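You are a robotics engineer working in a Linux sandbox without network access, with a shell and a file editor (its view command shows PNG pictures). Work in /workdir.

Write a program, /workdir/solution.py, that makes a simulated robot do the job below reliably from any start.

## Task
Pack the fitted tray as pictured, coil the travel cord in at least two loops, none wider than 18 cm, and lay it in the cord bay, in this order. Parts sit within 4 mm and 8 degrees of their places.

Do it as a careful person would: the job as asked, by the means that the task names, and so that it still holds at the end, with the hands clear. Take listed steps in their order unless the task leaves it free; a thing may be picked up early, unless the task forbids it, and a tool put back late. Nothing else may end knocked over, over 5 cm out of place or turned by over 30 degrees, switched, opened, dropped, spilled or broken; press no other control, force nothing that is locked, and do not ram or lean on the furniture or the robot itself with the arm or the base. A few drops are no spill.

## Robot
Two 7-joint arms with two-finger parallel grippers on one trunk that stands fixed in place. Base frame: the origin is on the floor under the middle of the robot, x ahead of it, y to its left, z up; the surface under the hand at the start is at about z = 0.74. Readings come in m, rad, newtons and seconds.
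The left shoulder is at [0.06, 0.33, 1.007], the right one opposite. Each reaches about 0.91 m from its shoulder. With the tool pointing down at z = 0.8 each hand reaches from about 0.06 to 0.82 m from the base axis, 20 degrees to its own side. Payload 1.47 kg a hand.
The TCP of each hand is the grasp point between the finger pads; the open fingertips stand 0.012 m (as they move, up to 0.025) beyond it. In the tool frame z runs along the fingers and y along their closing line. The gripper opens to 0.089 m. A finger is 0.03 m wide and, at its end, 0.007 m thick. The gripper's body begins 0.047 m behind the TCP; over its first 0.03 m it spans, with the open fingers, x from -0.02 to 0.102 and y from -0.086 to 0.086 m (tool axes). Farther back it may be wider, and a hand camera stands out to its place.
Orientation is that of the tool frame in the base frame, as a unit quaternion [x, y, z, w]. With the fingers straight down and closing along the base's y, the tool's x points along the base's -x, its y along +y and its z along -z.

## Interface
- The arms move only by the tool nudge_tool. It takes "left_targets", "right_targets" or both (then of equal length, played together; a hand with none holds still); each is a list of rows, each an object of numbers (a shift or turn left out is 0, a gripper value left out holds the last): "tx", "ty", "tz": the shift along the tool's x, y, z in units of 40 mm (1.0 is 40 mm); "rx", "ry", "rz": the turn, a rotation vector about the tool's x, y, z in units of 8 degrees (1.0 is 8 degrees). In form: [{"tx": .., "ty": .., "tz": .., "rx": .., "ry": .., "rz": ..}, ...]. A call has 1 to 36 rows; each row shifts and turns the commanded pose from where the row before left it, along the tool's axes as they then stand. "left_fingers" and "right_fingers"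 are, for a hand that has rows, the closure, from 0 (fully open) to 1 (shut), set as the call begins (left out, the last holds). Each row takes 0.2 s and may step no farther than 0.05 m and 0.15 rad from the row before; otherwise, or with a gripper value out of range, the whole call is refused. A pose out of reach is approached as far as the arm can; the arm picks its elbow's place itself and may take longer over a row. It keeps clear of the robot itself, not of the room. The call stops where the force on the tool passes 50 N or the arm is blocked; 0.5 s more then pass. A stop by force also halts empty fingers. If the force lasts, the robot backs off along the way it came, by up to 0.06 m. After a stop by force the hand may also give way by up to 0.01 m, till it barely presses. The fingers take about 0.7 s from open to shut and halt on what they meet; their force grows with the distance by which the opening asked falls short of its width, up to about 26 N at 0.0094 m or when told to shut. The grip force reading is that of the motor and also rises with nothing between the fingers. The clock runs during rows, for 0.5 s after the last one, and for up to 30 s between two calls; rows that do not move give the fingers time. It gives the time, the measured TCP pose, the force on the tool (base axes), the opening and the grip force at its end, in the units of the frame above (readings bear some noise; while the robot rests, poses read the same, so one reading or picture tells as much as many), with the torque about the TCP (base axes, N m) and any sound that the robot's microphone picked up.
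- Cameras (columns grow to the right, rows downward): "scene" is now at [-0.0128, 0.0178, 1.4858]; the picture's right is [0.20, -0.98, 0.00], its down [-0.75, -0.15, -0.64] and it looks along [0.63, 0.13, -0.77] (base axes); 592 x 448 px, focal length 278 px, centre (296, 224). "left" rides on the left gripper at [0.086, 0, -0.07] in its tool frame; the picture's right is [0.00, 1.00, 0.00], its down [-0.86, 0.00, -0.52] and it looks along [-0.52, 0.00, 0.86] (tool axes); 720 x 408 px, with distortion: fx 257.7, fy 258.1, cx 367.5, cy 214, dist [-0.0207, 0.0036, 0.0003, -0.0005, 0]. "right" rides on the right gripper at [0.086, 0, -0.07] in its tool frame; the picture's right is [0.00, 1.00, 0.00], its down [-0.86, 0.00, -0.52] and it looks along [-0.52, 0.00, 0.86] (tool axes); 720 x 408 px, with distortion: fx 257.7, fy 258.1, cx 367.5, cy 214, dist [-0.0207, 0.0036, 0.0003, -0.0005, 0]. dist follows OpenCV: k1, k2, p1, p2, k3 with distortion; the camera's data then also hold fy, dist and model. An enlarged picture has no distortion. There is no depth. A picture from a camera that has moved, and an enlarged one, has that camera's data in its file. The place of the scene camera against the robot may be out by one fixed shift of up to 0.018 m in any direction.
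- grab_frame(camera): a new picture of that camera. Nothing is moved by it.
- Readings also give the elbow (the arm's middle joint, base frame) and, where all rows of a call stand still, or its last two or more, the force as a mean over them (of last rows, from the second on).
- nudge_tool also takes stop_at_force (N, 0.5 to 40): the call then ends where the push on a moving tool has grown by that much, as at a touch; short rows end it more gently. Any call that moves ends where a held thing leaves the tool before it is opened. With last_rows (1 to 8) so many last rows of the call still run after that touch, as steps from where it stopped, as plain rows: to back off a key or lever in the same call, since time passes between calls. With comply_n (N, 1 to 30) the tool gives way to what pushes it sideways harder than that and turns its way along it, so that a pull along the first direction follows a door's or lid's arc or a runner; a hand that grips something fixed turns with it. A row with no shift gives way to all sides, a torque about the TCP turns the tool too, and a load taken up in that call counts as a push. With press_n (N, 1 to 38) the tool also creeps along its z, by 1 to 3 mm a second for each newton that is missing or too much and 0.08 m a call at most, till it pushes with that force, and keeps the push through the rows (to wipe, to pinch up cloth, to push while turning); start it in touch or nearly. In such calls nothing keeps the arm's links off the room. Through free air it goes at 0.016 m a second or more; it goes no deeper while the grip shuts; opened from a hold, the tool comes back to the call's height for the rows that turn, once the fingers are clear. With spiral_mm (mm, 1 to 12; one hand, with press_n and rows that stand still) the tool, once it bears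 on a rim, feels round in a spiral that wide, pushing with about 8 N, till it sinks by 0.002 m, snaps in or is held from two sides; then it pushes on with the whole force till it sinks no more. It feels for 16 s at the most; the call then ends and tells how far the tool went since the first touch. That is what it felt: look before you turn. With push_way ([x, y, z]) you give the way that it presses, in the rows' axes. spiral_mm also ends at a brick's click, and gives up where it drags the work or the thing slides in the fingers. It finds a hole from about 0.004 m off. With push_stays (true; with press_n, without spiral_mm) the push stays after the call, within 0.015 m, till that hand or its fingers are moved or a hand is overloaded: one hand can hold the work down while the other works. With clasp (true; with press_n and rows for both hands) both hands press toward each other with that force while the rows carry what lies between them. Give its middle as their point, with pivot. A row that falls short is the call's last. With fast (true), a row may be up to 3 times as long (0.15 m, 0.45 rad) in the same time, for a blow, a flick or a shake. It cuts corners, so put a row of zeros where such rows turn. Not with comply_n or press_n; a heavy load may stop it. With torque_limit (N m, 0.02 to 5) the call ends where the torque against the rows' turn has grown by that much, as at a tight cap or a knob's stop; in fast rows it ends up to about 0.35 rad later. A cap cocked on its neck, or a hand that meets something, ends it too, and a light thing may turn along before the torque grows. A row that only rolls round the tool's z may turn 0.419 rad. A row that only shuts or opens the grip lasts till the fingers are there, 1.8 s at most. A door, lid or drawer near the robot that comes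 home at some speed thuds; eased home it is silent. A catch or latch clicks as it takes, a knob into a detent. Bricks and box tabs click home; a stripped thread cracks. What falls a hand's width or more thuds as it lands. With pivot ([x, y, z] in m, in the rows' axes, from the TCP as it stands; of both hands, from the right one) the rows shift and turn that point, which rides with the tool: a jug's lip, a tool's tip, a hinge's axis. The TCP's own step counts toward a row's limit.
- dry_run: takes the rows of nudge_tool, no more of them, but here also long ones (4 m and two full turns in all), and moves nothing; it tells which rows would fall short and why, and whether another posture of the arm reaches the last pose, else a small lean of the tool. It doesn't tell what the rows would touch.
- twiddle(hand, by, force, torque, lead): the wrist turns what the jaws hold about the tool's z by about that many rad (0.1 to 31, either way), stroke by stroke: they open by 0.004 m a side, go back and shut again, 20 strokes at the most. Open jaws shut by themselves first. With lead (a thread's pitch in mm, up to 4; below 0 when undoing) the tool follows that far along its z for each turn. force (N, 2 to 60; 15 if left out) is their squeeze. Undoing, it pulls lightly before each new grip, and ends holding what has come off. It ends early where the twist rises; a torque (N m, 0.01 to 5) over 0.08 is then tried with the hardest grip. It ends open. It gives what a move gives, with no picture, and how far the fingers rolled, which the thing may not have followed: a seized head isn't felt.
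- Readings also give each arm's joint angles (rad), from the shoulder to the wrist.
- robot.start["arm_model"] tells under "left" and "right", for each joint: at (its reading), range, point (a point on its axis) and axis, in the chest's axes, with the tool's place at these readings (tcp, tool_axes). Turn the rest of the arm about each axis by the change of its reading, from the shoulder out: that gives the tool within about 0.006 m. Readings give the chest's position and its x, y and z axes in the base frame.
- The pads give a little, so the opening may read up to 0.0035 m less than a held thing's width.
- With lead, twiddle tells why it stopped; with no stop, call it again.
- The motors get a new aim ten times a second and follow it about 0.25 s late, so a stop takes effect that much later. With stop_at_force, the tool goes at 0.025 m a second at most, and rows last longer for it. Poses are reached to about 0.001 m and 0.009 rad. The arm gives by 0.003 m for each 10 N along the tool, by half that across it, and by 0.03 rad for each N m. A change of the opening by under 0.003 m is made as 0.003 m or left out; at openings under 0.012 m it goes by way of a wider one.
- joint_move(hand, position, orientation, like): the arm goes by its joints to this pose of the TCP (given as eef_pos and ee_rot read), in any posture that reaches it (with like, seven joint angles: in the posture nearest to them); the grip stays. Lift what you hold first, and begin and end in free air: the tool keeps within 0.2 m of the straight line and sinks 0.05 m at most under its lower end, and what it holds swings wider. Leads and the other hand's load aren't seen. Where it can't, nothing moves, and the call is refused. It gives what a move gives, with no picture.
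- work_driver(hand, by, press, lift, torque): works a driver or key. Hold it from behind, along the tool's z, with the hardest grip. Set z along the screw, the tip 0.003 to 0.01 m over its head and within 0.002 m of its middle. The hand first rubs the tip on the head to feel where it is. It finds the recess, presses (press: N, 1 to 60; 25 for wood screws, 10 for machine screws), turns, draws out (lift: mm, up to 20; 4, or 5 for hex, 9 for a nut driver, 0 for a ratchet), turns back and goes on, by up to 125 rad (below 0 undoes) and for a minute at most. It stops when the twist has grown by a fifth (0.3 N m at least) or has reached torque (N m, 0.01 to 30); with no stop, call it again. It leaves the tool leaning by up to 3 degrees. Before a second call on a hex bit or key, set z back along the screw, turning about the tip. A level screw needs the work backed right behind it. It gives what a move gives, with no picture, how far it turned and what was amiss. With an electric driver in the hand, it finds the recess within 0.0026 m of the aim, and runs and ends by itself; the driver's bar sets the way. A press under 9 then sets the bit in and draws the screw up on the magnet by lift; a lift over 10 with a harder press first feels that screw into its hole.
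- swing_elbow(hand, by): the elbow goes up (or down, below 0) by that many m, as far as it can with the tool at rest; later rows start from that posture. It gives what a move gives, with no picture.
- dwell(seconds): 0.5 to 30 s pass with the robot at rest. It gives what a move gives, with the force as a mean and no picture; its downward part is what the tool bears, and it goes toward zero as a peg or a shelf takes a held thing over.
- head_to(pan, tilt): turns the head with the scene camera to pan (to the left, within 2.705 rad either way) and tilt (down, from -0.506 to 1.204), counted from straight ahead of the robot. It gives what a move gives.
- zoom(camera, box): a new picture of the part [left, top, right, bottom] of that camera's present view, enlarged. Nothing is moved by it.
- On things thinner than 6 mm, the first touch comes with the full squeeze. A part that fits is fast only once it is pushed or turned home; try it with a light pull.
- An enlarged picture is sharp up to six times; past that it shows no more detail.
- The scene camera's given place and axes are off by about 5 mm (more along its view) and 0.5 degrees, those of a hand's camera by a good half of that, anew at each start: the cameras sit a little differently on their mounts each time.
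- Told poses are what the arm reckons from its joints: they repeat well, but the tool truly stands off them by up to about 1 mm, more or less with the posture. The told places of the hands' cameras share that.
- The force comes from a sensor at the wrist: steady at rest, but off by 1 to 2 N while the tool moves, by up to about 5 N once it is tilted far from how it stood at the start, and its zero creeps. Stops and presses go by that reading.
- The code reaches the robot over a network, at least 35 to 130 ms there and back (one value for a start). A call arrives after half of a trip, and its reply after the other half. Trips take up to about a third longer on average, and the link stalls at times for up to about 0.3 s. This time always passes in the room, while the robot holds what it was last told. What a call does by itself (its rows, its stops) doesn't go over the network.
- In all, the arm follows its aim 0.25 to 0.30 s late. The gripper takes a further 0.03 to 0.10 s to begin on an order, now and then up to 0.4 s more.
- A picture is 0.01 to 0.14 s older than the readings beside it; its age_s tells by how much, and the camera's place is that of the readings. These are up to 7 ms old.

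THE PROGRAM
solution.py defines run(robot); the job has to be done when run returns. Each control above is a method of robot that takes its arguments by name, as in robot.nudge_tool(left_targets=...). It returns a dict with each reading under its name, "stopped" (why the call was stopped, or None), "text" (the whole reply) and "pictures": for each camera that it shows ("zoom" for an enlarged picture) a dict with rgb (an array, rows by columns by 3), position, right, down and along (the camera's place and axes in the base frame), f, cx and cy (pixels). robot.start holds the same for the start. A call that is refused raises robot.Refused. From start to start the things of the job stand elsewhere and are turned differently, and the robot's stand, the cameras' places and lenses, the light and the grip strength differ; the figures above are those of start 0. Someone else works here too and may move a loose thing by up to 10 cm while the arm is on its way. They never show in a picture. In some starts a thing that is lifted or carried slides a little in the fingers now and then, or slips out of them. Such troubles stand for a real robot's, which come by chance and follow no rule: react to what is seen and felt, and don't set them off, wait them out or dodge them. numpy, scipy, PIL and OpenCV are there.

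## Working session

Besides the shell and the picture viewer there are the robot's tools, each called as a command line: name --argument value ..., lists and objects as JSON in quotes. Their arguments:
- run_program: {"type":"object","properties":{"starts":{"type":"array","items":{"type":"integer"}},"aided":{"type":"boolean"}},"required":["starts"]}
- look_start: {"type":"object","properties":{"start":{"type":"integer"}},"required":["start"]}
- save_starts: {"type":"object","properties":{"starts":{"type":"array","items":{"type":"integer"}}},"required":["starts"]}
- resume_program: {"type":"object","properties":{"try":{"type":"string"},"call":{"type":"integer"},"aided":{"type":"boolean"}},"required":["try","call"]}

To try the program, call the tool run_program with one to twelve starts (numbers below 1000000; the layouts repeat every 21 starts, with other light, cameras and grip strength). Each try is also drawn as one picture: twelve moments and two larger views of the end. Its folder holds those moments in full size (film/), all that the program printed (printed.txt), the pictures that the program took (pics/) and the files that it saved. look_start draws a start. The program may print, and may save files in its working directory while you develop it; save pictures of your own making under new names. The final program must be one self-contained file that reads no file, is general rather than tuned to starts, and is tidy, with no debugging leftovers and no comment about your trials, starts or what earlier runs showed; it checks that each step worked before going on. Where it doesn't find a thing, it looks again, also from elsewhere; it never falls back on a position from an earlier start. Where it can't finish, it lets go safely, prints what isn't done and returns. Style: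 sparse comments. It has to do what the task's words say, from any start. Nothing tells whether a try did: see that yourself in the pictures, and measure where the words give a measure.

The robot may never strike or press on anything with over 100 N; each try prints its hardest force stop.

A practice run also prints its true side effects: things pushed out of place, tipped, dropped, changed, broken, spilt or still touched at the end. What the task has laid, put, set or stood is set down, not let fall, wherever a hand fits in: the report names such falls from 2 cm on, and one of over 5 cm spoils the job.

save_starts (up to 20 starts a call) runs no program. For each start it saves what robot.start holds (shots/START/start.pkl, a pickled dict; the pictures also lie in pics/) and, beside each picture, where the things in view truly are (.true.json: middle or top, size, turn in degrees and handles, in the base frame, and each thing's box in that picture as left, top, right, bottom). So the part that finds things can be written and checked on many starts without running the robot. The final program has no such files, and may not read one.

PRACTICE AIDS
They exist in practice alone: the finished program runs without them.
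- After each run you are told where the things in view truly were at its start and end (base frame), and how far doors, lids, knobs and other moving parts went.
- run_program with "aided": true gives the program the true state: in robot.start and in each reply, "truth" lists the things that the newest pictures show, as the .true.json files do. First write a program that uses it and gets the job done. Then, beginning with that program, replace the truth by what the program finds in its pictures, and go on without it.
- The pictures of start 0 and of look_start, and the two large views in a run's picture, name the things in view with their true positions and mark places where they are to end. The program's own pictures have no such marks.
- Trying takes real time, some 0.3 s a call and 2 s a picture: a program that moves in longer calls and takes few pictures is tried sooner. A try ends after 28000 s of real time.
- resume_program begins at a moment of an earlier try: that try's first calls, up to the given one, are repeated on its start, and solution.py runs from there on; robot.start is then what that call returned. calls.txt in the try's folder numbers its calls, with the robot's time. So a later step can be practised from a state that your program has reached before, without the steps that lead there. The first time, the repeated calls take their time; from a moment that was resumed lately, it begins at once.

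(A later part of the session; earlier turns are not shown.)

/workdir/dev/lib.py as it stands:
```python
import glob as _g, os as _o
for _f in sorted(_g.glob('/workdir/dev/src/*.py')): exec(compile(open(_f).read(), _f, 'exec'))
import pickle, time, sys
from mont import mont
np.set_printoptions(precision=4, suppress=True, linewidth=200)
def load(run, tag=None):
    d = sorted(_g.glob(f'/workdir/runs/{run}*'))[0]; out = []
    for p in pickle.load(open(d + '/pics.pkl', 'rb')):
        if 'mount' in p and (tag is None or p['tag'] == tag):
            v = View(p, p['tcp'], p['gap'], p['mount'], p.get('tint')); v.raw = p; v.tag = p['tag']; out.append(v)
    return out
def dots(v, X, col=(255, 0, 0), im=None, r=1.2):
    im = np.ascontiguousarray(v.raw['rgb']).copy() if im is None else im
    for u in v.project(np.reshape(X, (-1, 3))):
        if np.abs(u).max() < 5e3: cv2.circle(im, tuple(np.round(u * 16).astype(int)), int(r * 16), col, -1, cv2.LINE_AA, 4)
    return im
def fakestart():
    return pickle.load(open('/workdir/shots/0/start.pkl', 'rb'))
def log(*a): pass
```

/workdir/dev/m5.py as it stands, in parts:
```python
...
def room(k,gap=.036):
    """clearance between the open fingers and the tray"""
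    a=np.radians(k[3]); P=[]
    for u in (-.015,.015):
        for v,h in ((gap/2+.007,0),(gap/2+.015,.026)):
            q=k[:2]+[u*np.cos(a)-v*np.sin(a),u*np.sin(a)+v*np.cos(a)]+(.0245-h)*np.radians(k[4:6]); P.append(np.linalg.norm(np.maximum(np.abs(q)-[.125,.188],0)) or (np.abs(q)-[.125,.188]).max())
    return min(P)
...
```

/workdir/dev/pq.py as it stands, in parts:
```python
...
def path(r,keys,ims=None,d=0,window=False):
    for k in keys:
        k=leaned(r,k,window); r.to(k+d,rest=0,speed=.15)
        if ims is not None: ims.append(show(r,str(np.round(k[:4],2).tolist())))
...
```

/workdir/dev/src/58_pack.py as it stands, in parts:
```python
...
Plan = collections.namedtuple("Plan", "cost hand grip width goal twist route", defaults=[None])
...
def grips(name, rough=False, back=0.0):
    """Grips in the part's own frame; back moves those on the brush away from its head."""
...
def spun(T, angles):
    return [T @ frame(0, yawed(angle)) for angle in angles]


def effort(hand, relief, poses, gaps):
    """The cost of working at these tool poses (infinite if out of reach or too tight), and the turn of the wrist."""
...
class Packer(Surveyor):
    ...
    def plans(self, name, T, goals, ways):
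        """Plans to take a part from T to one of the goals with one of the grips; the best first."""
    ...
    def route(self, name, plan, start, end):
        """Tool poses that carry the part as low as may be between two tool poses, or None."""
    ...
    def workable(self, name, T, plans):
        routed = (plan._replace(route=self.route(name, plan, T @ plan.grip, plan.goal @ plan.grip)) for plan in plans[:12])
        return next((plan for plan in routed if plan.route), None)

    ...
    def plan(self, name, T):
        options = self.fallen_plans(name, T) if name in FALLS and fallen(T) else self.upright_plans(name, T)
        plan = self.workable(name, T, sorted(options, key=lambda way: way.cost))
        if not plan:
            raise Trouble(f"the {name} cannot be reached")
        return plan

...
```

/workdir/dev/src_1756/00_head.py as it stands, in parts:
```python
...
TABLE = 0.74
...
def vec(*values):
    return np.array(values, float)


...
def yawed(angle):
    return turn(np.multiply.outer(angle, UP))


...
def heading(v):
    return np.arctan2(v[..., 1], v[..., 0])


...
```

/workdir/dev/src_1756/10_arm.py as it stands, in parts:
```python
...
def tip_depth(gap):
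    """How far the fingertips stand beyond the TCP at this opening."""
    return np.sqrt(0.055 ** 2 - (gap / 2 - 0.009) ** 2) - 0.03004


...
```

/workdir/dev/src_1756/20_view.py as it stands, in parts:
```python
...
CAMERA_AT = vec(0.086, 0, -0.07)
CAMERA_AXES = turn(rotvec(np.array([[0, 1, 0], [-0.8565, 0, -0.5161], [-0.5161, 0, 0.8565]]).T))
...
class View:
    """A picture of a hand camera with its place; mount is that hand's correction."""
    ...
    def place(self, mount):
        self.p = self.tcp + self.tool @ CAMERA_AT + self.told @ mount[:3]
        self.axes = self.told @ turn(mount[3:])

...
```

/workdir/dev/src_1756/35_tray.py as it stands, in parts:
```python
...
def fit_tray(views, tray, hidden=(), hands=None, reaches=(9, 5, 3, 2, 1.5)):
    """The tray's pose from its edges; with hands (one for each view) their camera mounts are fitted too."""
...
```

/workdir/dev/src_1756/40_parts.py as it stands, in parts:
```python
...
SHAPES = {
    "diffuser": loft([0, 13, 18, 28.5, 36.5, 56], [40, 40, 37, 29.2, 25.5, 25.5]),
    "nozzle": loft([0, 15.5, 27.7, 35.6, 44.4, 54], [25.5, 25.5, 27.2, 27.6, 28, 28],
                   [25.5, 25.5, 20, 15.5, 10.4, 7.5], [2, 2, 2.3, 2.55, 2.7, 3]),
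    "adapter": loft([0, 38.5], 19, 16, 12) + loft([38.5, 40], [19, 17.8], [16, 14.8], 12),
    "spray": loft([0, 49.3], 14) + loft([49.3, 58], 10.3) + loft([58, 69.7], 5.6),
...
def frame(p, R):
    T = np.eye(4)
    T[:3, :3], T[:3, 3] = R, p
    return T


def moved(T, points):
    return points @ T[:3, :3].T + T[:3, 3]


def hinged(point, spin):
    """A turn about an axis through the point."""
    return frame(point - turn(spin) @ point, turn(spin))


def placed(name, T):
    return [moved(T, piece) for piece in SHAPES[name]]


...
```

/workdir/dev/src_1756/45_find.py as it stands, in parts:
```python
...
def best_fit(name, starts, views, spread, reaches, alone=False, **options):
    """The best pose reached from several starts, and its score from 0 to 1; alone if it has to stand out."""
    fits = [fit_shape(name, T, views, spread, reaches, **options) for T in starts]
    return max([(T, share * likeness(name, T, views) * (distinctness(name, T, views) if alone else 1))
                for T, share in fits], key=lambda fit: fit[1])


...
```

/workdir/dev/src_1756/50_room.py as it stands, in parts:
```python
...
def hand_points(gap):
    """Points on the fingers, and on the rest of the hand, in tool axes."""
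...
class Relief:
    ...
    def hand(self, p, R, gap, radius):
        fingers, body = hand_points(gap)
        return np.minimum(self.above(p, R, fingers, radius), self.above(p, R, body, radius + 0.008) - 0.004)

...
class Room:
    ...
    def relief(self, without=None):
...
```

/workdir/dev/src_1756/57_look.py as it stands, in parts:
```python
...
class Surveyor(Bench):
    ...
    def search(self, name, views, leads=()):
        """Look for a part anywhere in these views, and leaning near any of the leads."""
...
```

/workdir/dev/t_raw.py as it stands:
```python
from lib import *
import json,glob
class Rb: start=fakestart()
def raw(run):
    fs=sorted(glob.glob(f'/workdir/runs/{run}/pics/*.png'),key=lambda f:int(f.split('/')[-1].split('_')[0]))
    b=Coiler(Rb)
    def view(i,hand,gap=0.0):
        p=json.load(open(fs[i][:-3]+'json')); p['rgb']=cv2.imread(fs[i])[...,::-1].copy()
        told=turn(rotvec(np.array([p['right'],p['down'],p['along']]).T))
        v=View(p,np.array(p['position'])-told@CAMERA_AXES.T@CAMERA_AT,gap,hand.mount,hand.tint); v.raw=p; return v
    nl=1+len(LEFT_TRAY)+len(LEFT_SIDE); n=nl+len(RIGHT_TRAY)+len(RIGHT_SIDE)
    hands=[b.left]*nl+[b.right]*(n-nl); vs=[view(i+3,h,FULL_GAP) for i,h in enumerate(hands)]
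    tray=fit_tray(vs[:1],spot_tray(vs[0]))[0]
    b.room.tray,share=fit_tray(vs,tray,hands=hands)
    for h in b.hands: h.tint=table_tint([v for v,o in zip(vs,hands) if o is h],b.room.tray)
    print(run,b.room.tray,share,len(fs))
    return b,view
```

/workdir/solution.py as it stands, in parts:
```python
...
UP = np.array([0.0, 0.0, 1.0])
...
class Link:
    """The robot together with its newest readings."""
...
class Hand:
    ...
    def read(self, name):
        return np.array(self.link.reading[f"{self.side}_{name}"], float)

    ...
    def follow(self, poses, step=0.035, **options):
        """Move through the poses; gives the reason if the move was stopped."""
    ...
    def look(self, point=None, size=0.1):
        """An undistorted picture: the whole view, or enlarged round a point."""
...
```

View /tmp/a.png

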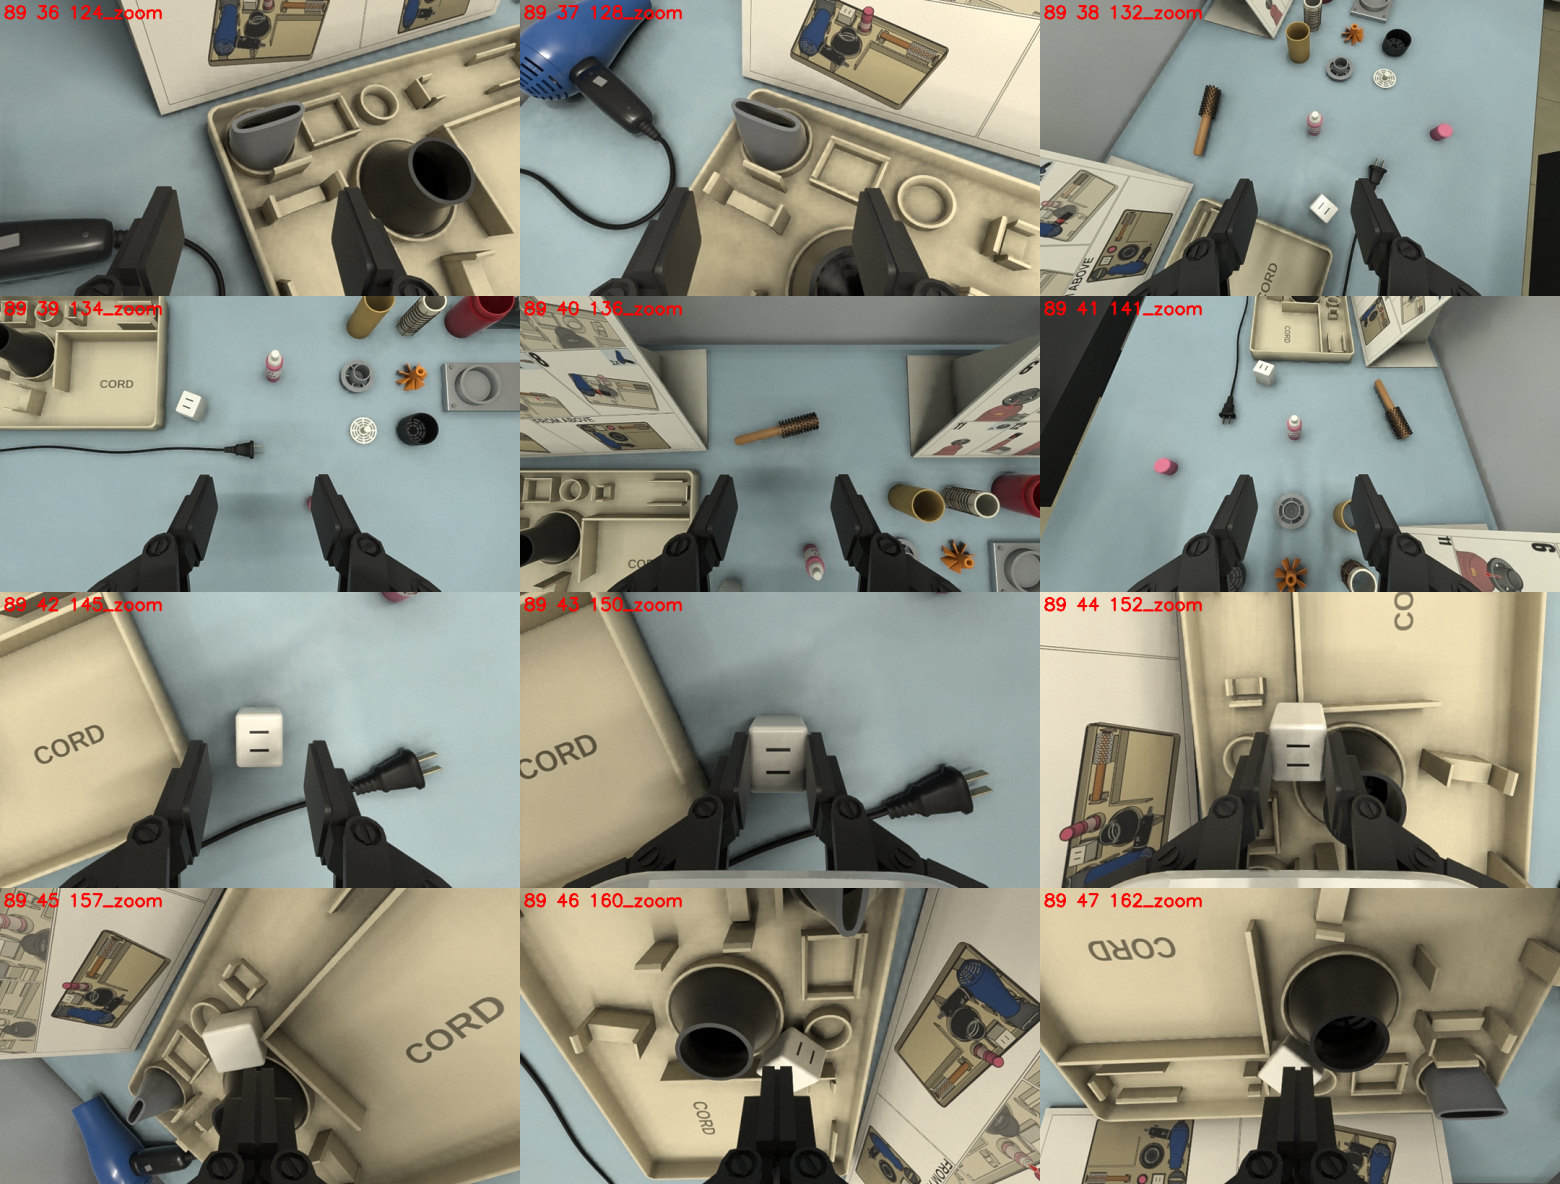

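```bash
cd /workdir; cat > /tmp/t5.py <<'E'
import sys; sys.path.insert(0,'/workdir/dev')
from t_raw import *
b,view=raw('067_start89')
def tool(v):
    p=v.raw; C=np.array([p['right'],p['down'],p['along']]).T; R=C@CAMERA_AXES; return np.array(p['position'])-R@CAMERA_AT,R
for i in (42,43,44):
    v=view(i,b.right,.03); p,R=tool(v); print(i,p,R[:,2],np.degrees(heading(R[:,0])),tip_depth(.03))
v=view(44,b.right,.03)
for g in ((0.045,0.068,.05),):
    t,s=fit_tray([v],b.room.tray+g); print('tray44',t,s)
vs=[view(i,b.right,0) for i in (45,46,47)]
print(fit_tray(vs,b.room.tray+g))
print(fit_tray([view(42,b.right,.045),view(43,b.right,.03)],b.room.tray))
for n in ('diffuser','nozzle'): b.room.parts[n]=b.place(n)
T=frame(vec(.589,-.185,TABLE),yawed(np.radians(-22))); b.room.parts['adapter']=T
p=b.plan('adapter',T); print(p.hand.side,p.cost,p.twist,p.goal[:3,3])
for q,R in p.route: print(q,round(np.degrees(heading(R[:,0]))),R[:,2], round((q+hand_points(.03)[0]@R.T)[:,2].min(),3))
ims=[cv2.resize(view(i,b.right).raw['rgb'],None,fx=2,fy=2,interpolation=cv2.INTER_CUBIC) for i in (44,45)]
cv2.imwrite('/tmp/b.png',np.vstack(ims)[...,::-1])
E
python3 /tmp/t5.py; ls runs/067_start89 runs/067_start89/film; grep -rl "cord bay top" runs/*/ 2>/dev/null | head -3
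```

```text
067_start89 [0.6742 0.0603 0.0004] 0.9100025713551041 82
42 [ 0.7137 -0.197   0.8845] [ 0.0968  0.5201 -0.8485] 157.68269682090386 0.02463174773134658
43 [ 0.7139 -0.1962  0.8241] [ 0.0911  0.5213 -0.8485] 158.23506004038848 0.02463174773134658
44 [0.8008 0.025  0.8591] [ 0.5225  0.0965 -0.8472] 89.93656232339154 0.02463174773134658
tray44 [0.7211 0.1282 0.0097] 0.3443396226415094
(array([0.7123, 0.1271, 0.059 ]), np.float64(0.3034410844629823))
(array([0.675 , 0.0593, 0.0057]), np.float64(0.5555555555555556))
left 1.207237000955989 -1.1864734276682065 [0.7642 0.1453 0.745 ]
[ 0.5831 -0.1826  0.8361] -22 [ 0.3771 -0.1524 -0.9135] 0.808
[ 0.5918 -0.1711  0.8363] -25 [ 0.3701 -0.1688 -0.9135] 0.808
[ 0.6005 -0.1596  0.8365] -27 [ 0.3623 -0.1849 -0.9135] 0.808
[ 0.6092 -0.148   0.8367] -30 [ 0.3538 -0.2006 -0.9135] 0.808
[ 0.6179 -0.1365  0.8369] -32 [ 0.3447 -0.216  -0.9135] 0.809
[ 0.6266 -0.125   0.8369] -35 [ 0.3348 -0.2309 -0.9135] 0.809
[ 0.6353 -0.1134  0.8369] -37 [ 0.3244 -0.2454 -0.9135] 0.809
[ 0.644  -0.1019  0.8369] -40 [ 0.3133 -0.2594 -0.9135] 0.809
[ 0.6527 -0.0903  0.8369] -42 [ 0.3016 -0.2729 -0.9135] 0.809
[ 0.6614 -0.0788  0.8369] -45 [ 0.2893 -0.2859 -0.9135] 0.809
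[ 0.6701 -0.0673  0.8369] -47 [ 0.2765 -0.2983 -0.9135] 0.809
[ 0.6787 -0.0557  0.8365] -50 [ 0.2631 -0.3102 -0.9135] 0.808
[ 0.6874 -0.0442  0.8367] -52 [ 0.2492 -0.3214 -0.9135] 0.808
[ 0.6961 -0.0327  0.8369] -55 [ 0.2349 -0.3321 -0.9135] 0.809
[ 0.7048 -0.0211  0.8369] -57 [ 0.22   -0.3421 -0.9135] 0.809
[ 0.7135 -0.0096  0.8369] -60 [ 0.2048 -0.3514 -0.9135] 0.809
[0.7222 0.0019 0.8369] -62 [ 0.1892 -0.3601 -0.9135] 0.809
[0.7309 0.0135 0.8369] -65 [ 0.1732 -0.368  -0.9135] 0.809
[0.7396 0.025  0.8369] -67 [ 0.1568 -0.3753 -0.9135] 0.809
[0.7459 0.0376 0.8369] -70 [ 0.1402 -0.3818 -0.9135] 0.809
[0.7482 0.0518 0.8369] -72 [ 0.1233 -0.3876 -0.9135] 0.809
[0.7505 0.0661 0.8369] -75 [ 0.1061 -0.3926 -0.9135] 0.809
[0.7528 0.0803 0.8319] -77 [ 0.0888 -0.3969 -0.9135] 0.804
[0.7551 0.0946 0.8319] -80 [ 0.0713 -0.4004 -0.9135] 0.804
[0.7573 0.1089 0.8319] -82 [ 0.0536 -0.4032 -0.9135] 0.804
[0.7596 0.1231 0.8309] -85 [ 0.0358 -0.4052 -0.9135] 0.803
[0.7619 0.1374 0.8259] -87 [ 0.018  -0.4063 -0.9135] 0.798
[0.7642 0.1516 0.8259] -90 [ 0.0001 -0.4067 -0.9135] 0.798
runs/067_start89:
calls.txt
film
film.png
pics
printed.txt
solution.py

runs/067_start89/film:
00_0s.png
01_26s.png
02_64s.png
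03_85s.png
04_112s.png
05_141s.png
06_179s.png
07_215s.png
08_277s.png
09_336s.png
10_418s.png
11_470s.png
```

View /tmp/b.png

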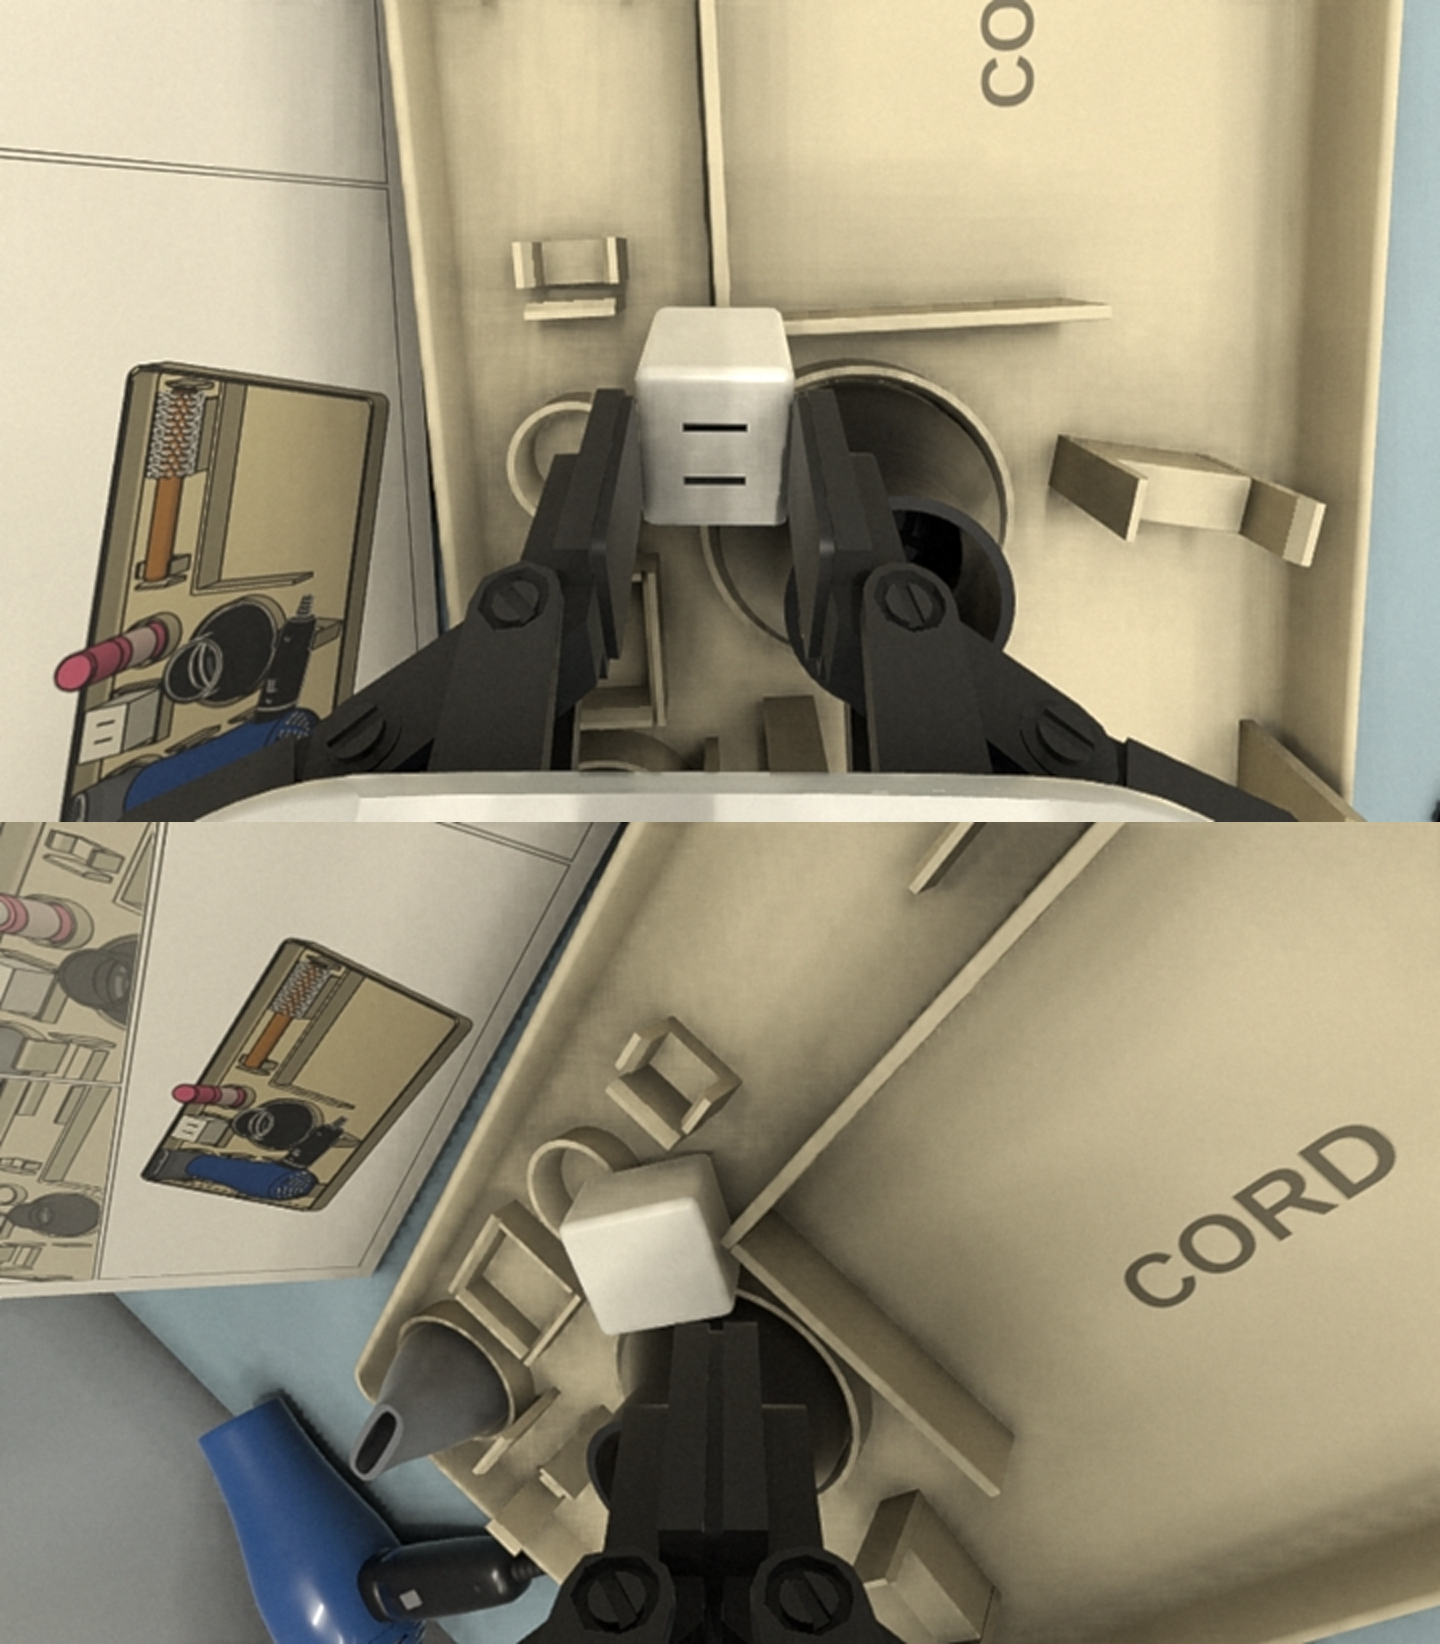

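```bash
cd /workdir; cat > /tmp/t6.py <<'E'
import sys; sys.path.insert(0,'/workdir/dev')
from t_raw import *
b,view=raw('067_start89')
for i in (42,43,44):
    v=view(i,b.right,.03); print(i,v.raw['position'],v.raw['right'],v.raw['along'],v.raw['f'])
for n in ('diffuser','nozzle'): b.room.parts[n]=b.place(n)
T=frame(vec(.589,-.185,TABLE),yawed(np.radians(-22))); b.room.parts['adapter']=T
ps=b.plans('adapter',T,spun(b.place('adapter'),[0,np.pi]),grips('adapter'))
cam=np.array(view(43,b.right).raw['position'])
p=min(ps,key=lambda p:np.linalg.norm(moved(T@p.grip,CAMERA_AT)-cam)+(p.hand is b.left))
print(p.hand.side,p.cost,moved(T@p.grip,CAMERA_AT),cam,(T@p.grip)[:3,2])
p=b.workable('adapter',T,[p]); r=p.route
for q,R in r[:1]+r[1::2]+r[-1:]: print(q,round(np.degrees(heading(R[:,0]))),round((q+hand_points(.03)[0]@R.T)[:,2].min(),3), q+R@CAMERA_AT, round(moved(frame(q,R)@np.linalg.inv(p.grip),vec(0,0,0))[2],3))
print(np.concatenate(placed('diffuser',b.place('diffuser')))[:,2].max())
E
python3 /tmp/t6.py; grep -n "def follow" -A40 dev/src/10_arm.py; python3 - <<'E'
import cv2,numpy as np
ims=[cv2.resize(cv2.imread(f'/workdir/runs/067_start89/film/{n}.png')[90:240,150:400],None,fx=3,fy=3,interpolation=cv2.INTER_CUBIC) for n in ('07_215s','08_277s')]
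cv2.imwrite('/tmp/b.png',np.hstack(ims))
E
```

```text
067_start89 [0.6742 0.0603 0.0004] 0.9100025713551041 82
42 [0.628, -0.201, 0.9547] [-0.3799, -0.925, -0.0022] [-0.1159, 0.0499, -0.992] 378.5
43 [0.6283, -0.2011, 0.8944] [-0.371, -0.9286, -0.0021] [-0.1172, 0.0491, -0.9919] 321.8
44 [0.7643, 0.1037, 0.9282] [-1.0, 0.002, -0.0072] [0.0074, 0.1139, -0.9934] 320.5
right 4.990414497150458 [ 0.5882 -0.1869  0.9045] [ 0.6283 -0.2011  0.8944] [-0.2507 -0.6204 -0.7431]
[ 0.5946 -0.171   0.8099] -112 0.782 [ 0.5882 -0.1869  0.9195] 0.755
[ 0.603  -0.1592  0.8355] -108 0.808 [ 0.5979 -0.1755  0.9451] 0.781
[ 0.6198 -0.1355  0.8359] -99 0.808 [ 0.6172 -0.1524  0.9455] 0.781
[ 0.6365 -0.1118  0.8363] -90 0.809 [ 0.6366 -0.1289  0.9459] 0.781
[ 0.6532 -0.0881  0.8363] -81 0.809 [ 0.656  -0.105   0.9459] 0.781
[ 0.67   -0.0644  0.8363] -72 0.809 [ 0.6754 -0.0806  0.9459] 0.781
[ 0.6867 -0.0407  0.8361] -63 0.808 [ 0.6946 -0.0559  0.9457] 0.781
[ 0.7035 -0.017   0.8363] -54 0.809 [ 0.7136 -0.0308  0.9459] 0.781
[0.7202 0.0067 0.8363] -45 0.809 [ 0.7323 -0.0054  0.9459] 0.781
[0.737  0.0303 0.8363] -36 0.809 [0.7508 0.0204 0.9459] 0.781
[0.7411 0.0587 0.8363] -27 0.809 [0.7564 0.051  0.9459] 0.781
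[0.7438 0.0876 0.8363] -18 0.809 [0.76   0.0823 0.9459] 0.781
[0.7465 0.1164 0.8379] -9 0.81 [0.7633 0.1138 0.9474] 0.783
[0.7491 0.1453 0.8382] 0 0.811 [0.7662 0.1453 0.9478] 0.783
[0.7491 0.1453 0.8382] 0 0.811 [0.7662 0.1453 0.9478] 0.783
0.8009999999999999
110:    def follow(self, poses, step=0.035, **options):
111-        """Move through the poses; gives the reason if the move was stopped."""
112-        rows = self.rows(poses, step)
113-        for i in range(0, len(rows), 36):
114-            reply = self.link.call("nudge_tool", **{f"{self.side}_targets": rows[i:i + 36]}, **options)
115-            if reply["stopped"]:
116-                return reply["stopped"]
117-        return None
118-
119-    def move(self, p, R=None, step=0.035, **options):
120-        return self.follow([(np.array(p, float), self.R if R is None else R)], step, **options)
121-
122-    def jump(self, p, R, like=None):
123-        """Go to a pose in free air by the joints."""
124-        if like is None:
125-            q, miss = self.chain.inverse(p, R)
126-            if miss[0] > 0.002:
127-                raise Trouble("a pose is out of reach")
128-            like = q[0]
129-        reply = self.link.call("joint_move", hand=self.side, position=np.array(p, float).tolist(),
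130-                               orientation=Rot.from_matrix(R).as_quat().tolist(), like=like.tolist())
131-        if reply["stopped"]:
132-            raise Trouble(f"the {self.side} arm was stopped: {reply['stopped']}")
133-
134-    def fingers(self, gap):
135-        closure = float(np.clip(1 - gap / FULL_GAP, 0, 1))
136-        self.link.call("nudge_tool", **{f"{self.side}_targets": [{}], f"{self.side}_fingers": closure})
137-        return self.gap
138-
139-    def look(self, point=None, size=0.1):
140-        """An undistorted picture: the whole view, or enlarged round a point."""
141-        box = [0, 0, 720, 408]
142-        if point is not None:
143-            c = ((point - self.p) @ self.R - CAMERA_AT) @ CAMERA_AXES
144-            half = np.clip(129 * size / c[2], 34, 204) * vec(720 / 408, 1)
145-            middle = np.clip(vec(367, 214) + 258 * c[:2] / c[2], half, vec(720, 408) - half)
146-            box = np.r_[middle - half, middle + half].round().astype(int).tolist()
147-        picture = self.link.call("zoom", camera=self.side, box=box)["pictures"]["zoom"]
148-        return View(picture, self.p, self.gap, self.mount, self.tint)
149-
150-
```

View /tmp/b.png

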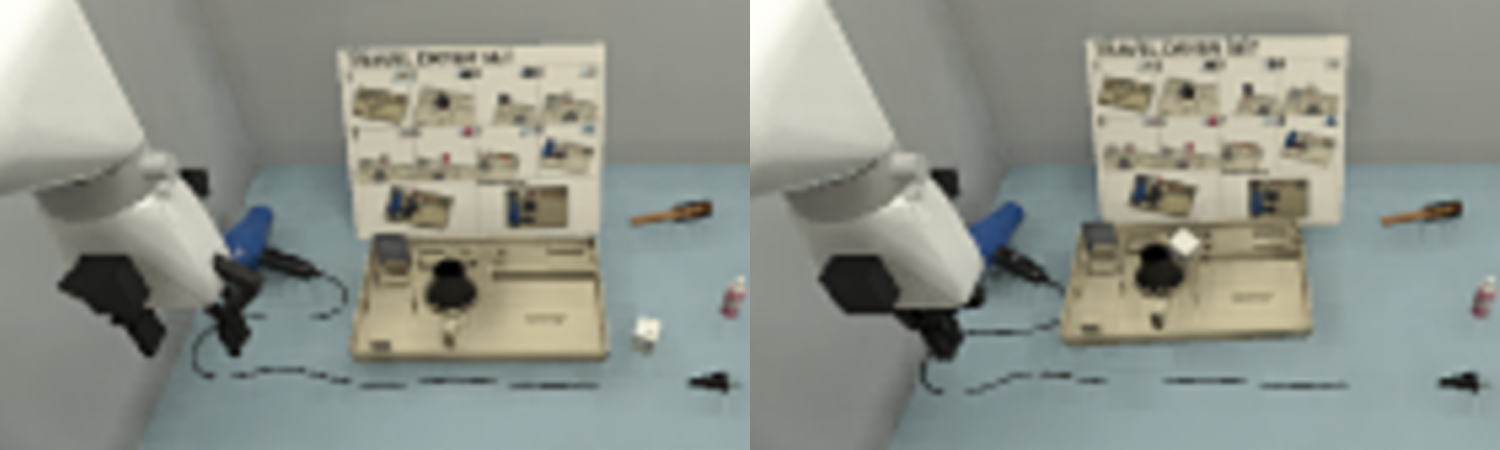

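```bash
cd /workdir; cat > /tmp/t7.py <<'E'
import sys; sys.path.insert(0,'/workdir/dev')
from t_raw import *
b,view=raw('067_start89')
for n in ('diffuser','nozzle'): b.room.parts[n]=b.place(n)
T=frame(vec(.589,-.185,TABLE),yawed(np.radians(-22))); b.room.parts['adapter']=T
print(np.concatenate(SHAPES['adapter'])[::2])
cam=np.array(view(43,b.right).raw['position'])
ways=sorted(grips('adapter'),key=lambda w:np.linalg.norm(moved(T@w[0],CAMERA_AT)-cam))[:1]
G=ways[0][0]; print(moved(T@G,CAMERA_AT),cam,(T@G)[:3,2],(T@G)[:3,3])
for h in b.hands:
    print(h.side,effort(h,b.room.relief('adapter'),np.array([T@G,b.place('adapter')@yawed4 @G]) ,np.array([.045,.04])) if 0 else '')
goal=b.place('adapter')@frame(0,yawed(np.pi))
plan=Plan(0,b.left,G,.032,goal,np.radians(-68))
def show(r):
    for q,R in r[:1]+r[1::2]+r[-1:]: print(q,round(np.degrees(heading(R[:,0]))),round((q+hand_points(.03)[0]@R.T)[:,2].min(),3), q+R@CAMERA_AT, round(moved(frame(q,R)@np.linalg.inv(G),vec(0,0,0))[2],3))
for d in ((0,0,0),(-.002,0,0),(0.002,0,0)):
    b.room.parts['diffuser']=frame(vec(*d),np.eye(3))@b.place('diffuser'); print(d); show(b.route('adapter',plan,T@G,goal@G))
for i in (43,44):
    v=view(i,b.right,.03); c=np.array(v.raw['position']); tool=(T if i==43 else goal)@G; tool[:3,3]+=c-moved(tool,CAMERA_AT)
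    v=View(v.raw,tool[:3,3],.03,b.left.mount,b.left.tint)
    S=tool@np.linalg.inv(G)
    F,s=best_fit('adapter',[S,tool@hinged(vec(0,0,.015),vec(0,.3,0))@np.linalg.inv(G),tool@hinged(vec(0,0,.015),vec(0,-.3,0))@np.linalg.inv(G)],[v],vec(.004,.001,.004,0,.1,0),(5,3,2,1.5,1.5),about=tool)
    print(i,F[:3,3],F[:3,2],s,np.concatenate(placed('adapter',F))[:,2].min())
E
python3 /tmp/t7.py
```

```text
067_start89 [0.6742 0.0603 0.0004] 0.9100025713551041 82
[[ 0.019   0.      0.    ]
 [ 0.0188  0.0132  0.    ]
 [ 0.0183  0.0146  0.    ]
 [ 0.0174  0.0154  0.    ]
 [ 0.0156  0.0159  0.    ]
 [ 0.      0.016   0.    ]
 [-0.0156  0.0159  0.    ]
 [-0.0174  0.0154  0.    ]
 [-0.0183  0.0146  0.    ]
 [-0.0188  0.0132  0.    ]
 [-0.019   0.      0.    ]
 [-0.0188 -0.0132  0.    ]
 [-0.0183 -0.0146  0.    ]
 [-0.0174 -0.0154  0.    ]
 [-0.0156 -0.0159  0.    ]
 [-0.     -0.016   0.    ]
 [ 0.0156 -0.0159  0.    ]
 [ 0.0174 -0.0154  0.    ]
 [ 0.0183 -0.0146  0.    ]
 [ 0.0188 -0.0132  0.    ]
 [ 0.019   0.      0.0385]
 [ 0.0188  0.0132  0.0385]
 [ 0.0183  0.0146  0.0385]
 [ 0.0174  0.0154  0.0385]
 [ 0.0156  0.0159  0.0385]
 [ 0.      0.016   0.0385]
 [-0.0156  0.0159  0.0385]
 [-0.0174  0.0154  0.0385]
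 [-0.0183  0.0146  0.0385]
 [-0.0188  0.0132  0.0385]
 [-0.019   0.      0.0385]
 [-0.0188 -0.0132  0.0385]
 [-0.0183 -0.0146  0.0385]
 [-0.0174 -0.0154  0.0385]
 [-0.0156 -0.0159  0.0385]
 [-0.     -0.016   0.0385]
 [ 0.0156 -0.0159  0.0385]
 [ 0.0174 -0.0154  0.0385]
 [ 0.0183 -0.0146  0.0385]
 [ 0.0188 -0.0132  0.0385]
 [ 0.019   0.      0.0385]
 [ 0.0188  0.0132  0.0385]
 [ 0.0183  0.0146  0.0385]
 [ 0.0174  0.0154  0.0385]
 [ 0.0156  0.0159  0.0385]
 [ 0.      0.016   0.0385]
 [-0.0156  0.0159  0.0385]
 [-0.0174  0.0154  0.0385]
 [-0.0183  0.0146  0.0385]
 [-0.0188  0.0132  0.0385]
 [-0.019   0.      0.0385]
 [-0.0188 -0.0132  0.0385]
 [-0.0183 -0.0146  0.0385]
 [-0.0174 -0.0154  0.0385]
 [-0.0156 -0.0159  0.0385]
 [-0.     -0.016   0.0385]
 [ 0.0156 -0.0159  0.0385]
 [ 0.0174 -0.0154  0.0385]
 [ 0.0183 -0.0146  0.0385]
 [ 0.0188 -0.0132  0.0385]
 [ 0.0178  0.      0.04  ]
 [ 0.0177  0.0122  0.04  ]
 [ 0.0172  0.0135  0.04  ]
 [ 0.0163  0.0143  0.04  ]
 [ 0.0146  0.0147  0.04  ]
 [ 0.      0.0148  0.04  ]
 [-0.0146  0.0147  0.04  ]
 [-0.0163  0.0143  0.04  ]
 [-0.0172  0.0135  0.04  ]
 [-0.0177  0.0122  0.04  ]
 [-0.0178  0.      0.04  ]
 [-0.0177 -0.0122  0.04  ]
 [-0.0172 -0.0135  0.04  ]
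 [-0.0163 -0.0143  0.04  ]
 [-0.0146 -0.0147  0.04  ]
 [-0.     -0.0148  0.04  ]
 [ 0.0146 -0.0147  0.04  ]
 [ 0.0163 -0.0143  0.04  ]
 [ 0.0172 -0.0135  0.04  ]
 [ 0.0177 -0.0122  0.04  ]]
[ 0.6296 -0.2014  0.8944] [ 0.6283 -0.2011  0.8944] [ 0.3771 -0.1524 -0.9135] [ 0.5831 -0.1826  0.7955]
left 
right 
(0, 0, 0)
[ 0.5831 -0.1826  0.8361] -22 0.808 [ 0.6296 -0.2014  0.935 ] 0.781
[ 0.5918 -0.1711  0.8363] -25 0.808 [ 0.6374 -0.1919  0.9352] 0.781
[ 0.6092 -0.148   0.8367] -30 0.808 [ 0.6528 -0.1727  0.9356] 0.781
[ 0.6266 -0.125   0.8369] -35 0.809 [ 0.6678 -0.1534  0.9358] 0.781
[ 0.644  -0.1019  0.8369] -40 0.809 [ 0.6826 -0.1338  0.9358] 0.781
[ 0.6614 -0.0788  0.8369] -45 0.809 [ 0.697  -0.114   0.9358] 0.781
[ 0.6787 -0.0557  0.8365] -50 0.808 [ 0.7111 -0.0939  0.9354] 0.781
[ 0.6961 -0.0327  0.8369] -55 0.809 [ 0.725  -0.0736  0.9358] 0.781
[ 0.7135 -0.0096  0.8369] -60 0.809 [ 0.7387 -0.0529  0.9358] 0.781
[0.7309 0.0135 0.8369] -65 0.809 [ 0.7522 -0.0318  0.9358] 0.781
[0.7459 0.0376 0.8369] -70 0.809 [ 0.7632 -0.0095  0.9358] 0.781
[0.7505 0.0661 0.8369] -75 0.809 [0.7636 0.0177 0.9358] 0.781
[0.7551 0.0946 0.8319] -80 0.804 [0.7638 0.0453 0.9308] 0.776
[0.7596 0.1231 0.8309] -85 0.803 [0.764  0.0732 0.9298] 0.775
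[0.7642 0.1516 0.8259] -90 0.798 [0.7642 0.1016 0.9248] 0.77
[0.7642 0.1516 0.8259] -90 0.798 [0.7642 0.1016 0.9248] 0.77
(-0.002, 0, 0)
[ 0.5831 -0.1826  0.8361] -22 0.808 [ 0.6296 -0.2014  0.935 ] 0.781
[ 0.5928 -0.1712  0.8363] -25 0.808 [ 0.6384 -0.1921  0.9352] 0.781
[ 0.6122 -0.1485  0.8367] -30 0.808 [ 0.6556 -0.1734  0.9356] 0.781
[ 0.6315 -0.1257  0.8369] -35 0.809 [ 0.6725 -0.1545  0.9358] 0.781
[ 0.6508 -0.1029  0.8369] -40 0.809 [ 0.689  -0.1353  0.9358] 0.781
[ 0.6702 -0.0801  0.8369] -46 0.809 [ 0.7053 -0.1159  0.9358] 0.781
[ 0.6895 -0.0573  0.8367] -51 0.808 [ 0.7212 -0.0961  0.9356] 0.781
[ 0.7089 -0.0345  0.8369] -56 0.809 [ 0.7369 -0.0761  0.9358] 0.781
[ 0.7174 -0.0059  0.8369] -61 0.809 [ 0.7415 -0.0498  0.9358] 0.781
[0.7259 0.0227 0.8369] -66 0.809 [ 0.7459 -0.0232  0.9358] 0.781
[0.7344 0.0514 0.8406] -72 0.812 [0.7501 0.0038 0.9395] 0.785
[0.7429 0.08   0.841 ] -77 0.813 [0.7543 0.0312 0.9399] 0.786
[0.7514 0.1087 0.8414] -82 0.813 [0.7583 0.0591 0.9403] 0.786
[0.76   0.1373 0.8259] -87 0.798 [0.7623 0.0873 0.9248] 0.77
[0.7642 0.1516 0.8259] -90 0.798 [0.7642 0.1016 0.9248] 0.77
(0.002, 0, 0)
[ 0.5831 -0.1826  0.8105] -22 0.782 [ 0.6296 -0.2014  0.9094] 0.755
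[ 0.5946 -0.1734  0.8361] -24 0.808 [ 0.6402 -0.1941  0.9351] 0.781
[ 0.6176 -0.155   0.8365] -29 0.808 [ 0.6613 -0.1795  0.9354] 0.781
[ 0.6406 -0.1366  0.8369] -34 0.809 [ 0.6821 -0.1647  0.9358] 0.781
[ 0.6636 -0.1181  0.8369] -39 0.809 [ 0.7025 -0.1496  0.9358] 0.781
[ 0.6866 -0.0997  0.8369] -44 0.809 [ 0.7227 -0.1344  0.9358] 0.781
[ 0.7096 -0.0812  0.8369] -49 0.809 [ 0.7426 -0.1189  0.9358] 0.781
[ 0.7325 -0.0628  0.8369] -54 0.809 [ 0.7623 -0.1031  0.9358] 0.781
[ 0.7455 -0.0389  0.8369] -58 0.809 [ 0.7717 -0.0816  0.9358] 0.781
[ 0.7483 -0.0096  0.8369] -63 0.809 [ 0.7709 -0.0544  0.9358] 0.781
[0.7512 0.0197 0.8369] -68 0.809 [ 0.7699 -0.0268  0.9358] 0.781
[0.7541 0.049  0.8369] -73 0.809 [0.7688 0.0011 0.9358] 0.781
[0.757  0.0783 0.8319] -78 0.804 [0.7676 0.0294 0.9308] 0.776
[0.7599 0.1077 0.8319] -83 0.804 [0.7663 0.058  0.9308] 0.776
[0.7628 0.137  0.8259] -88 0.798 [0.7649 0.0869 0.9248] 0.77
[0.7642 0.1516 0.8259] -90 0.798 [0.7642 0.1016 0.9248] 0.77
43 [ 0.5881 -0.1849  0.74  ] [ 0.0224 -0.0091  0.9997] 0.8751458721082719 0.7395192678896119
44 [0.7641 0.1365 0.7686] [-0.0001  0.1961  0.9806] 0.9212431311607361 0.7648290176398684
```

```bash
cd /workdir; cat runs/067_start89/pics/150_zoom.json | head -c 600; echo; sed -n 55,110p dev/src/10_arm.py; cat dev/mk.sh; ls dev/e_*; grep -h "refit tray" runs/0[3-6]*/printed.txt | python3 -c "
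import sys,re
v=[]
for l in sys.stdin:
    m=re.search(r'refit tray \[([^\]]*)\]',l)
    if m: v.append(max(abs(float(x)) for x in m.group(1).split()[:2]))
print(len(v),sorted(v)[-12:])"; grep -l "has been moved" runs/0[3-6]*/printed.txt | wc -l;  grep -h "has been moved" runs/0[3-6]*/printed.txt | grep -v TROUBLE | sort | uniq -c; ls runs | wc -l
```

```text
{"position": [0.6283, -0.2011, 0.8944], "right": [-0.371, -0.9286, -0.0021], "down": [-0.9212, 0.3678, 0.1271], "along": [-0.1172, 0.0491, -0.9919], "f": 321.8, "cx": 359.8, "cy": 161.4, "age_s": 0.024}
            wish[:, 2] = 0.3 * (swivel - q[:, 2]) * (i < steps - 8)
            rest = miss[..., None] - J @ wish[..., None]
            step = wish + (Jt @ np.linalg.solve(J @ Jt + 4e-4 * np.eye(6), rest))[..., 0]
            step *= np.minimum(1, 0.4 / (np.abs(step).max(1, keepdims=True) + 1e-9))
            q = np.clip(q + step, self.low + 0.05, self.high - 0.05)
        return q, np.linalg.norm(miss, axis=1)


class Link:
    """The robot together with its newest readings."""

    def __init__(self, robot):
        self.robot, self.reading = robot, dict(robot.start)

    def call(self, control, **arguments):
        try:
            reply = getattr(self.robot, control)(**arguments)
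        except self.robot.Refused as refusal:
            raise Trouble(f"{control} was refused: {refusal}") from None
        self.reading.update(reply)
        return reply


class Hand:
    def __init__(self, link, side):
        self.link, self.side = link, side
        self.chain = Chain(link.reading, side)
        self.mount, self.tint = np.zeros(6), None

    def read(self, name):
        return np.array(self.link.reading[f"{self.side}_{name}"], float)

    @property
    def p(self):
        return self.read("eef_pos")

    @property
    def R(self):
        return Rot.from_quat(self.read("ee_rot")).as_matrix()

    @property
    def gap(self):
        return float(self.read("finger_gap"))

    def rows(self, poses, step=0.035):
        p, R, rows = self.p, self.R, []
        for q, Q in poses:
            spin = rotvec(R.T @ Q)
            n = max(1, int(np.ceil(max(np.linalg.norm(q - p) / step, np.linalg.norm(spin) / 0.135))))
            for i in range(n):
                values = np.r_[(q - p) @ R @ turn(spin * i / n) / 0.04, np.degrees(spin) / 8] / n
                rows.append(dict(zip(("tx", "ty", "tz", "rx", "ry", "rz"), values.tolist())))
            p, R = q, Q
        return rows

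    def follow(self, poses, step=0.035, **options):
#!/bin/sh
cd /workdir; cat dev/src/*.py dev/shim.py "$@" > solution.py; python3 -m py_compile solution.py
dev/e_all.py
dev/e_big.py
dev/e_c1.py
dev/e_c2.py
dev/e_c3.py
dev/e_d1.py
dev/e_d2.py
dev/e_d3.py
dev/e_d4.py
dev/e_d5.py
dev/e_drop.py
dev/e_f.py
dev/e_flip.py
dev/e_g.py
dev/e_p1.py
dev/e_p2.py
dev/e_p3.py
dev/e_p4.py
dev/e_pack.py
dev/e_pinch.py
dev/e_redo.py
dev/e_rel.py
dev/e_s.py
dev/e_survey.py
dev/e_trap.py
dev/e_win.py
0 []
29
      7 gave up: the plug has been moved
      2 the adapter has been moved
      1 the brush has been moved
      5 the cap has been moved
      1 the dryer has been moved
      4 the nozzle has been moved
     18 the plug has been moved
      5 the spray has been moved
204
```

```bash
cd /workdir; cat > dev/e_89.py <<'E'

def run(robot):
    link = Link(robot)
    side = min(("left", "right"), key=lambda s: abs(link.reading[f"{s}_finger_gap"] - 0.03))
    hand = Hand.__new__(Hand); hand.link, hand.side, hand.mount, hand.tint = link, side, np.zeros(6), None
    print(side, hand.p, hand.gap, hand.read("joint angles"))
    a, Ra = hand.p, hand.R
    b = vec(0.7642, 0.1537, a[2])
    poses = [(a + u * (b - a) + 0.085 * UP, yawed(np.radians(-68) * u) @ Ra) for u in np.linspace(0, 1, 14)]
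    print(hand.follow(poses), hand.p, hand.gap, hand.read("joint angles"))
    hand.look()
    robot.dwell(seconds=2)
    robot.grab_frame(camera="scene")
E
cat dev/src/*.py dev/e_89.py | grep -v '#D' > solution.py; python3 -m py_compile solution.py; sed -n 120,127p runs/067_start89/calls.txt
```

```text
120 224.8 s nudge_tool
121 224.9 s zoom
122 225.9 s nudge_tool
123 229.1 s nudge_tool
124 230.6 s nudge_tool
125 230.6 s zoom
126 234.8 s nudge_tool
127 234.9 s zoom
```

resume_program --try "067_start89" --call 125

```text
start 89: the program ran to its end; ended at 237 s after 4 calls; force stops 0; side effects: ds adapter is still touched; picture: runs/068_start89/film.png
truly, at the start (base frame, m): blue travel dryer middle [0.781, 0.403, 0.761], turned -92.0 degrees; diffuser bowl middle [0.768, -0.321, 0.768], turned 85.0 degrees; styling nozzle middle [0.672, -0.244, 0.767], turned -92.0 degrees; plug adapter middle [0.589, -0.185, 0.76], turned -22.0 degrees; heat spray middle [0.655, -0.326, 0.775], turned 130.0 degrees; round brush middle [0.869, -0.265, 0.755], turned -75.0 degrees; heat spray cap middle [0.419, -0.399, 0.752], turned -164.0 degrees; travel cord middle [0.561, 0.208, 0.743]; cord bay top [0.636, -0.038, 0.745], turned -90.0 degrees; travel dryer plug middle [0.515, -0.273, 0.748], turned -180.0 degrees; lint filter middle [0.55, -0.49, 0.749], turned -90.0 degrees; fitted tray middle [0.675, 0.06, 0.762], turned -90.0 degrees; motor carrier middle [0.65, -0.48, 0.752], turned -90.0 degrees; filter cap middle [0.55, -0.58, 0.752], turned -90.0 degrees; mica sleeve middle [0.75, -0.49, 0.771], turned -90.0 degrees; fan rotor middle [0.65, -0.58, 0.753], turned -90.0 degrees
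truly, at the end (base frame, m): blue travel dryer middle [0.781, 0.403, 0.761], turned -92.0 degrees; diffuser bowl middle [0.686, 0.109, 0.773], turned 100.0 degrees; styling nozzle middle [0.764, 0.211, 0.772], turned -89.0 degrees; plug adapter middle [0.764, 0.147, 0.837], turned -89.0 degrees; heat spray middle [0.655, -0.326, 0.775], turned 130.0 degrees; round brush middle [0.869, -0.265, 0.755], turned -75.0 degrees; heat spray cap middle [0.419, -0.399, 0.752], turned -164.0 degrees; travel cord middle [0.561, 0.208, 0.743]; cord bay top [0.636, -0.038, 0.745], turned -90.0 degrees; packing leaflet middle [0.923, 0.075, 0.873], turned -88.0 degrees; fitted tray middle [0.675, 0.06, 0.762], turned -90.0 degrees; lint filter middle [0.55, -0.49, 0.749], turned -90.0 degrees; filter cap middle [0.55, -0.58, 0.752], turned -90.0 degrees; travel dryer plug middle [0.515, -0.273, 0.748], turned -180.0 degrees
left [ 0.5822 -0.1823  0.7957] 0.0318 [ 0.813  0.873 -0.014  1.388 -0.319  0.524  0.674]
None [0.7637 0.1531 0.8805] 0.0318 [-0.101  1.103  0.574  0.764 -0.098  1.271 -1.377]
```

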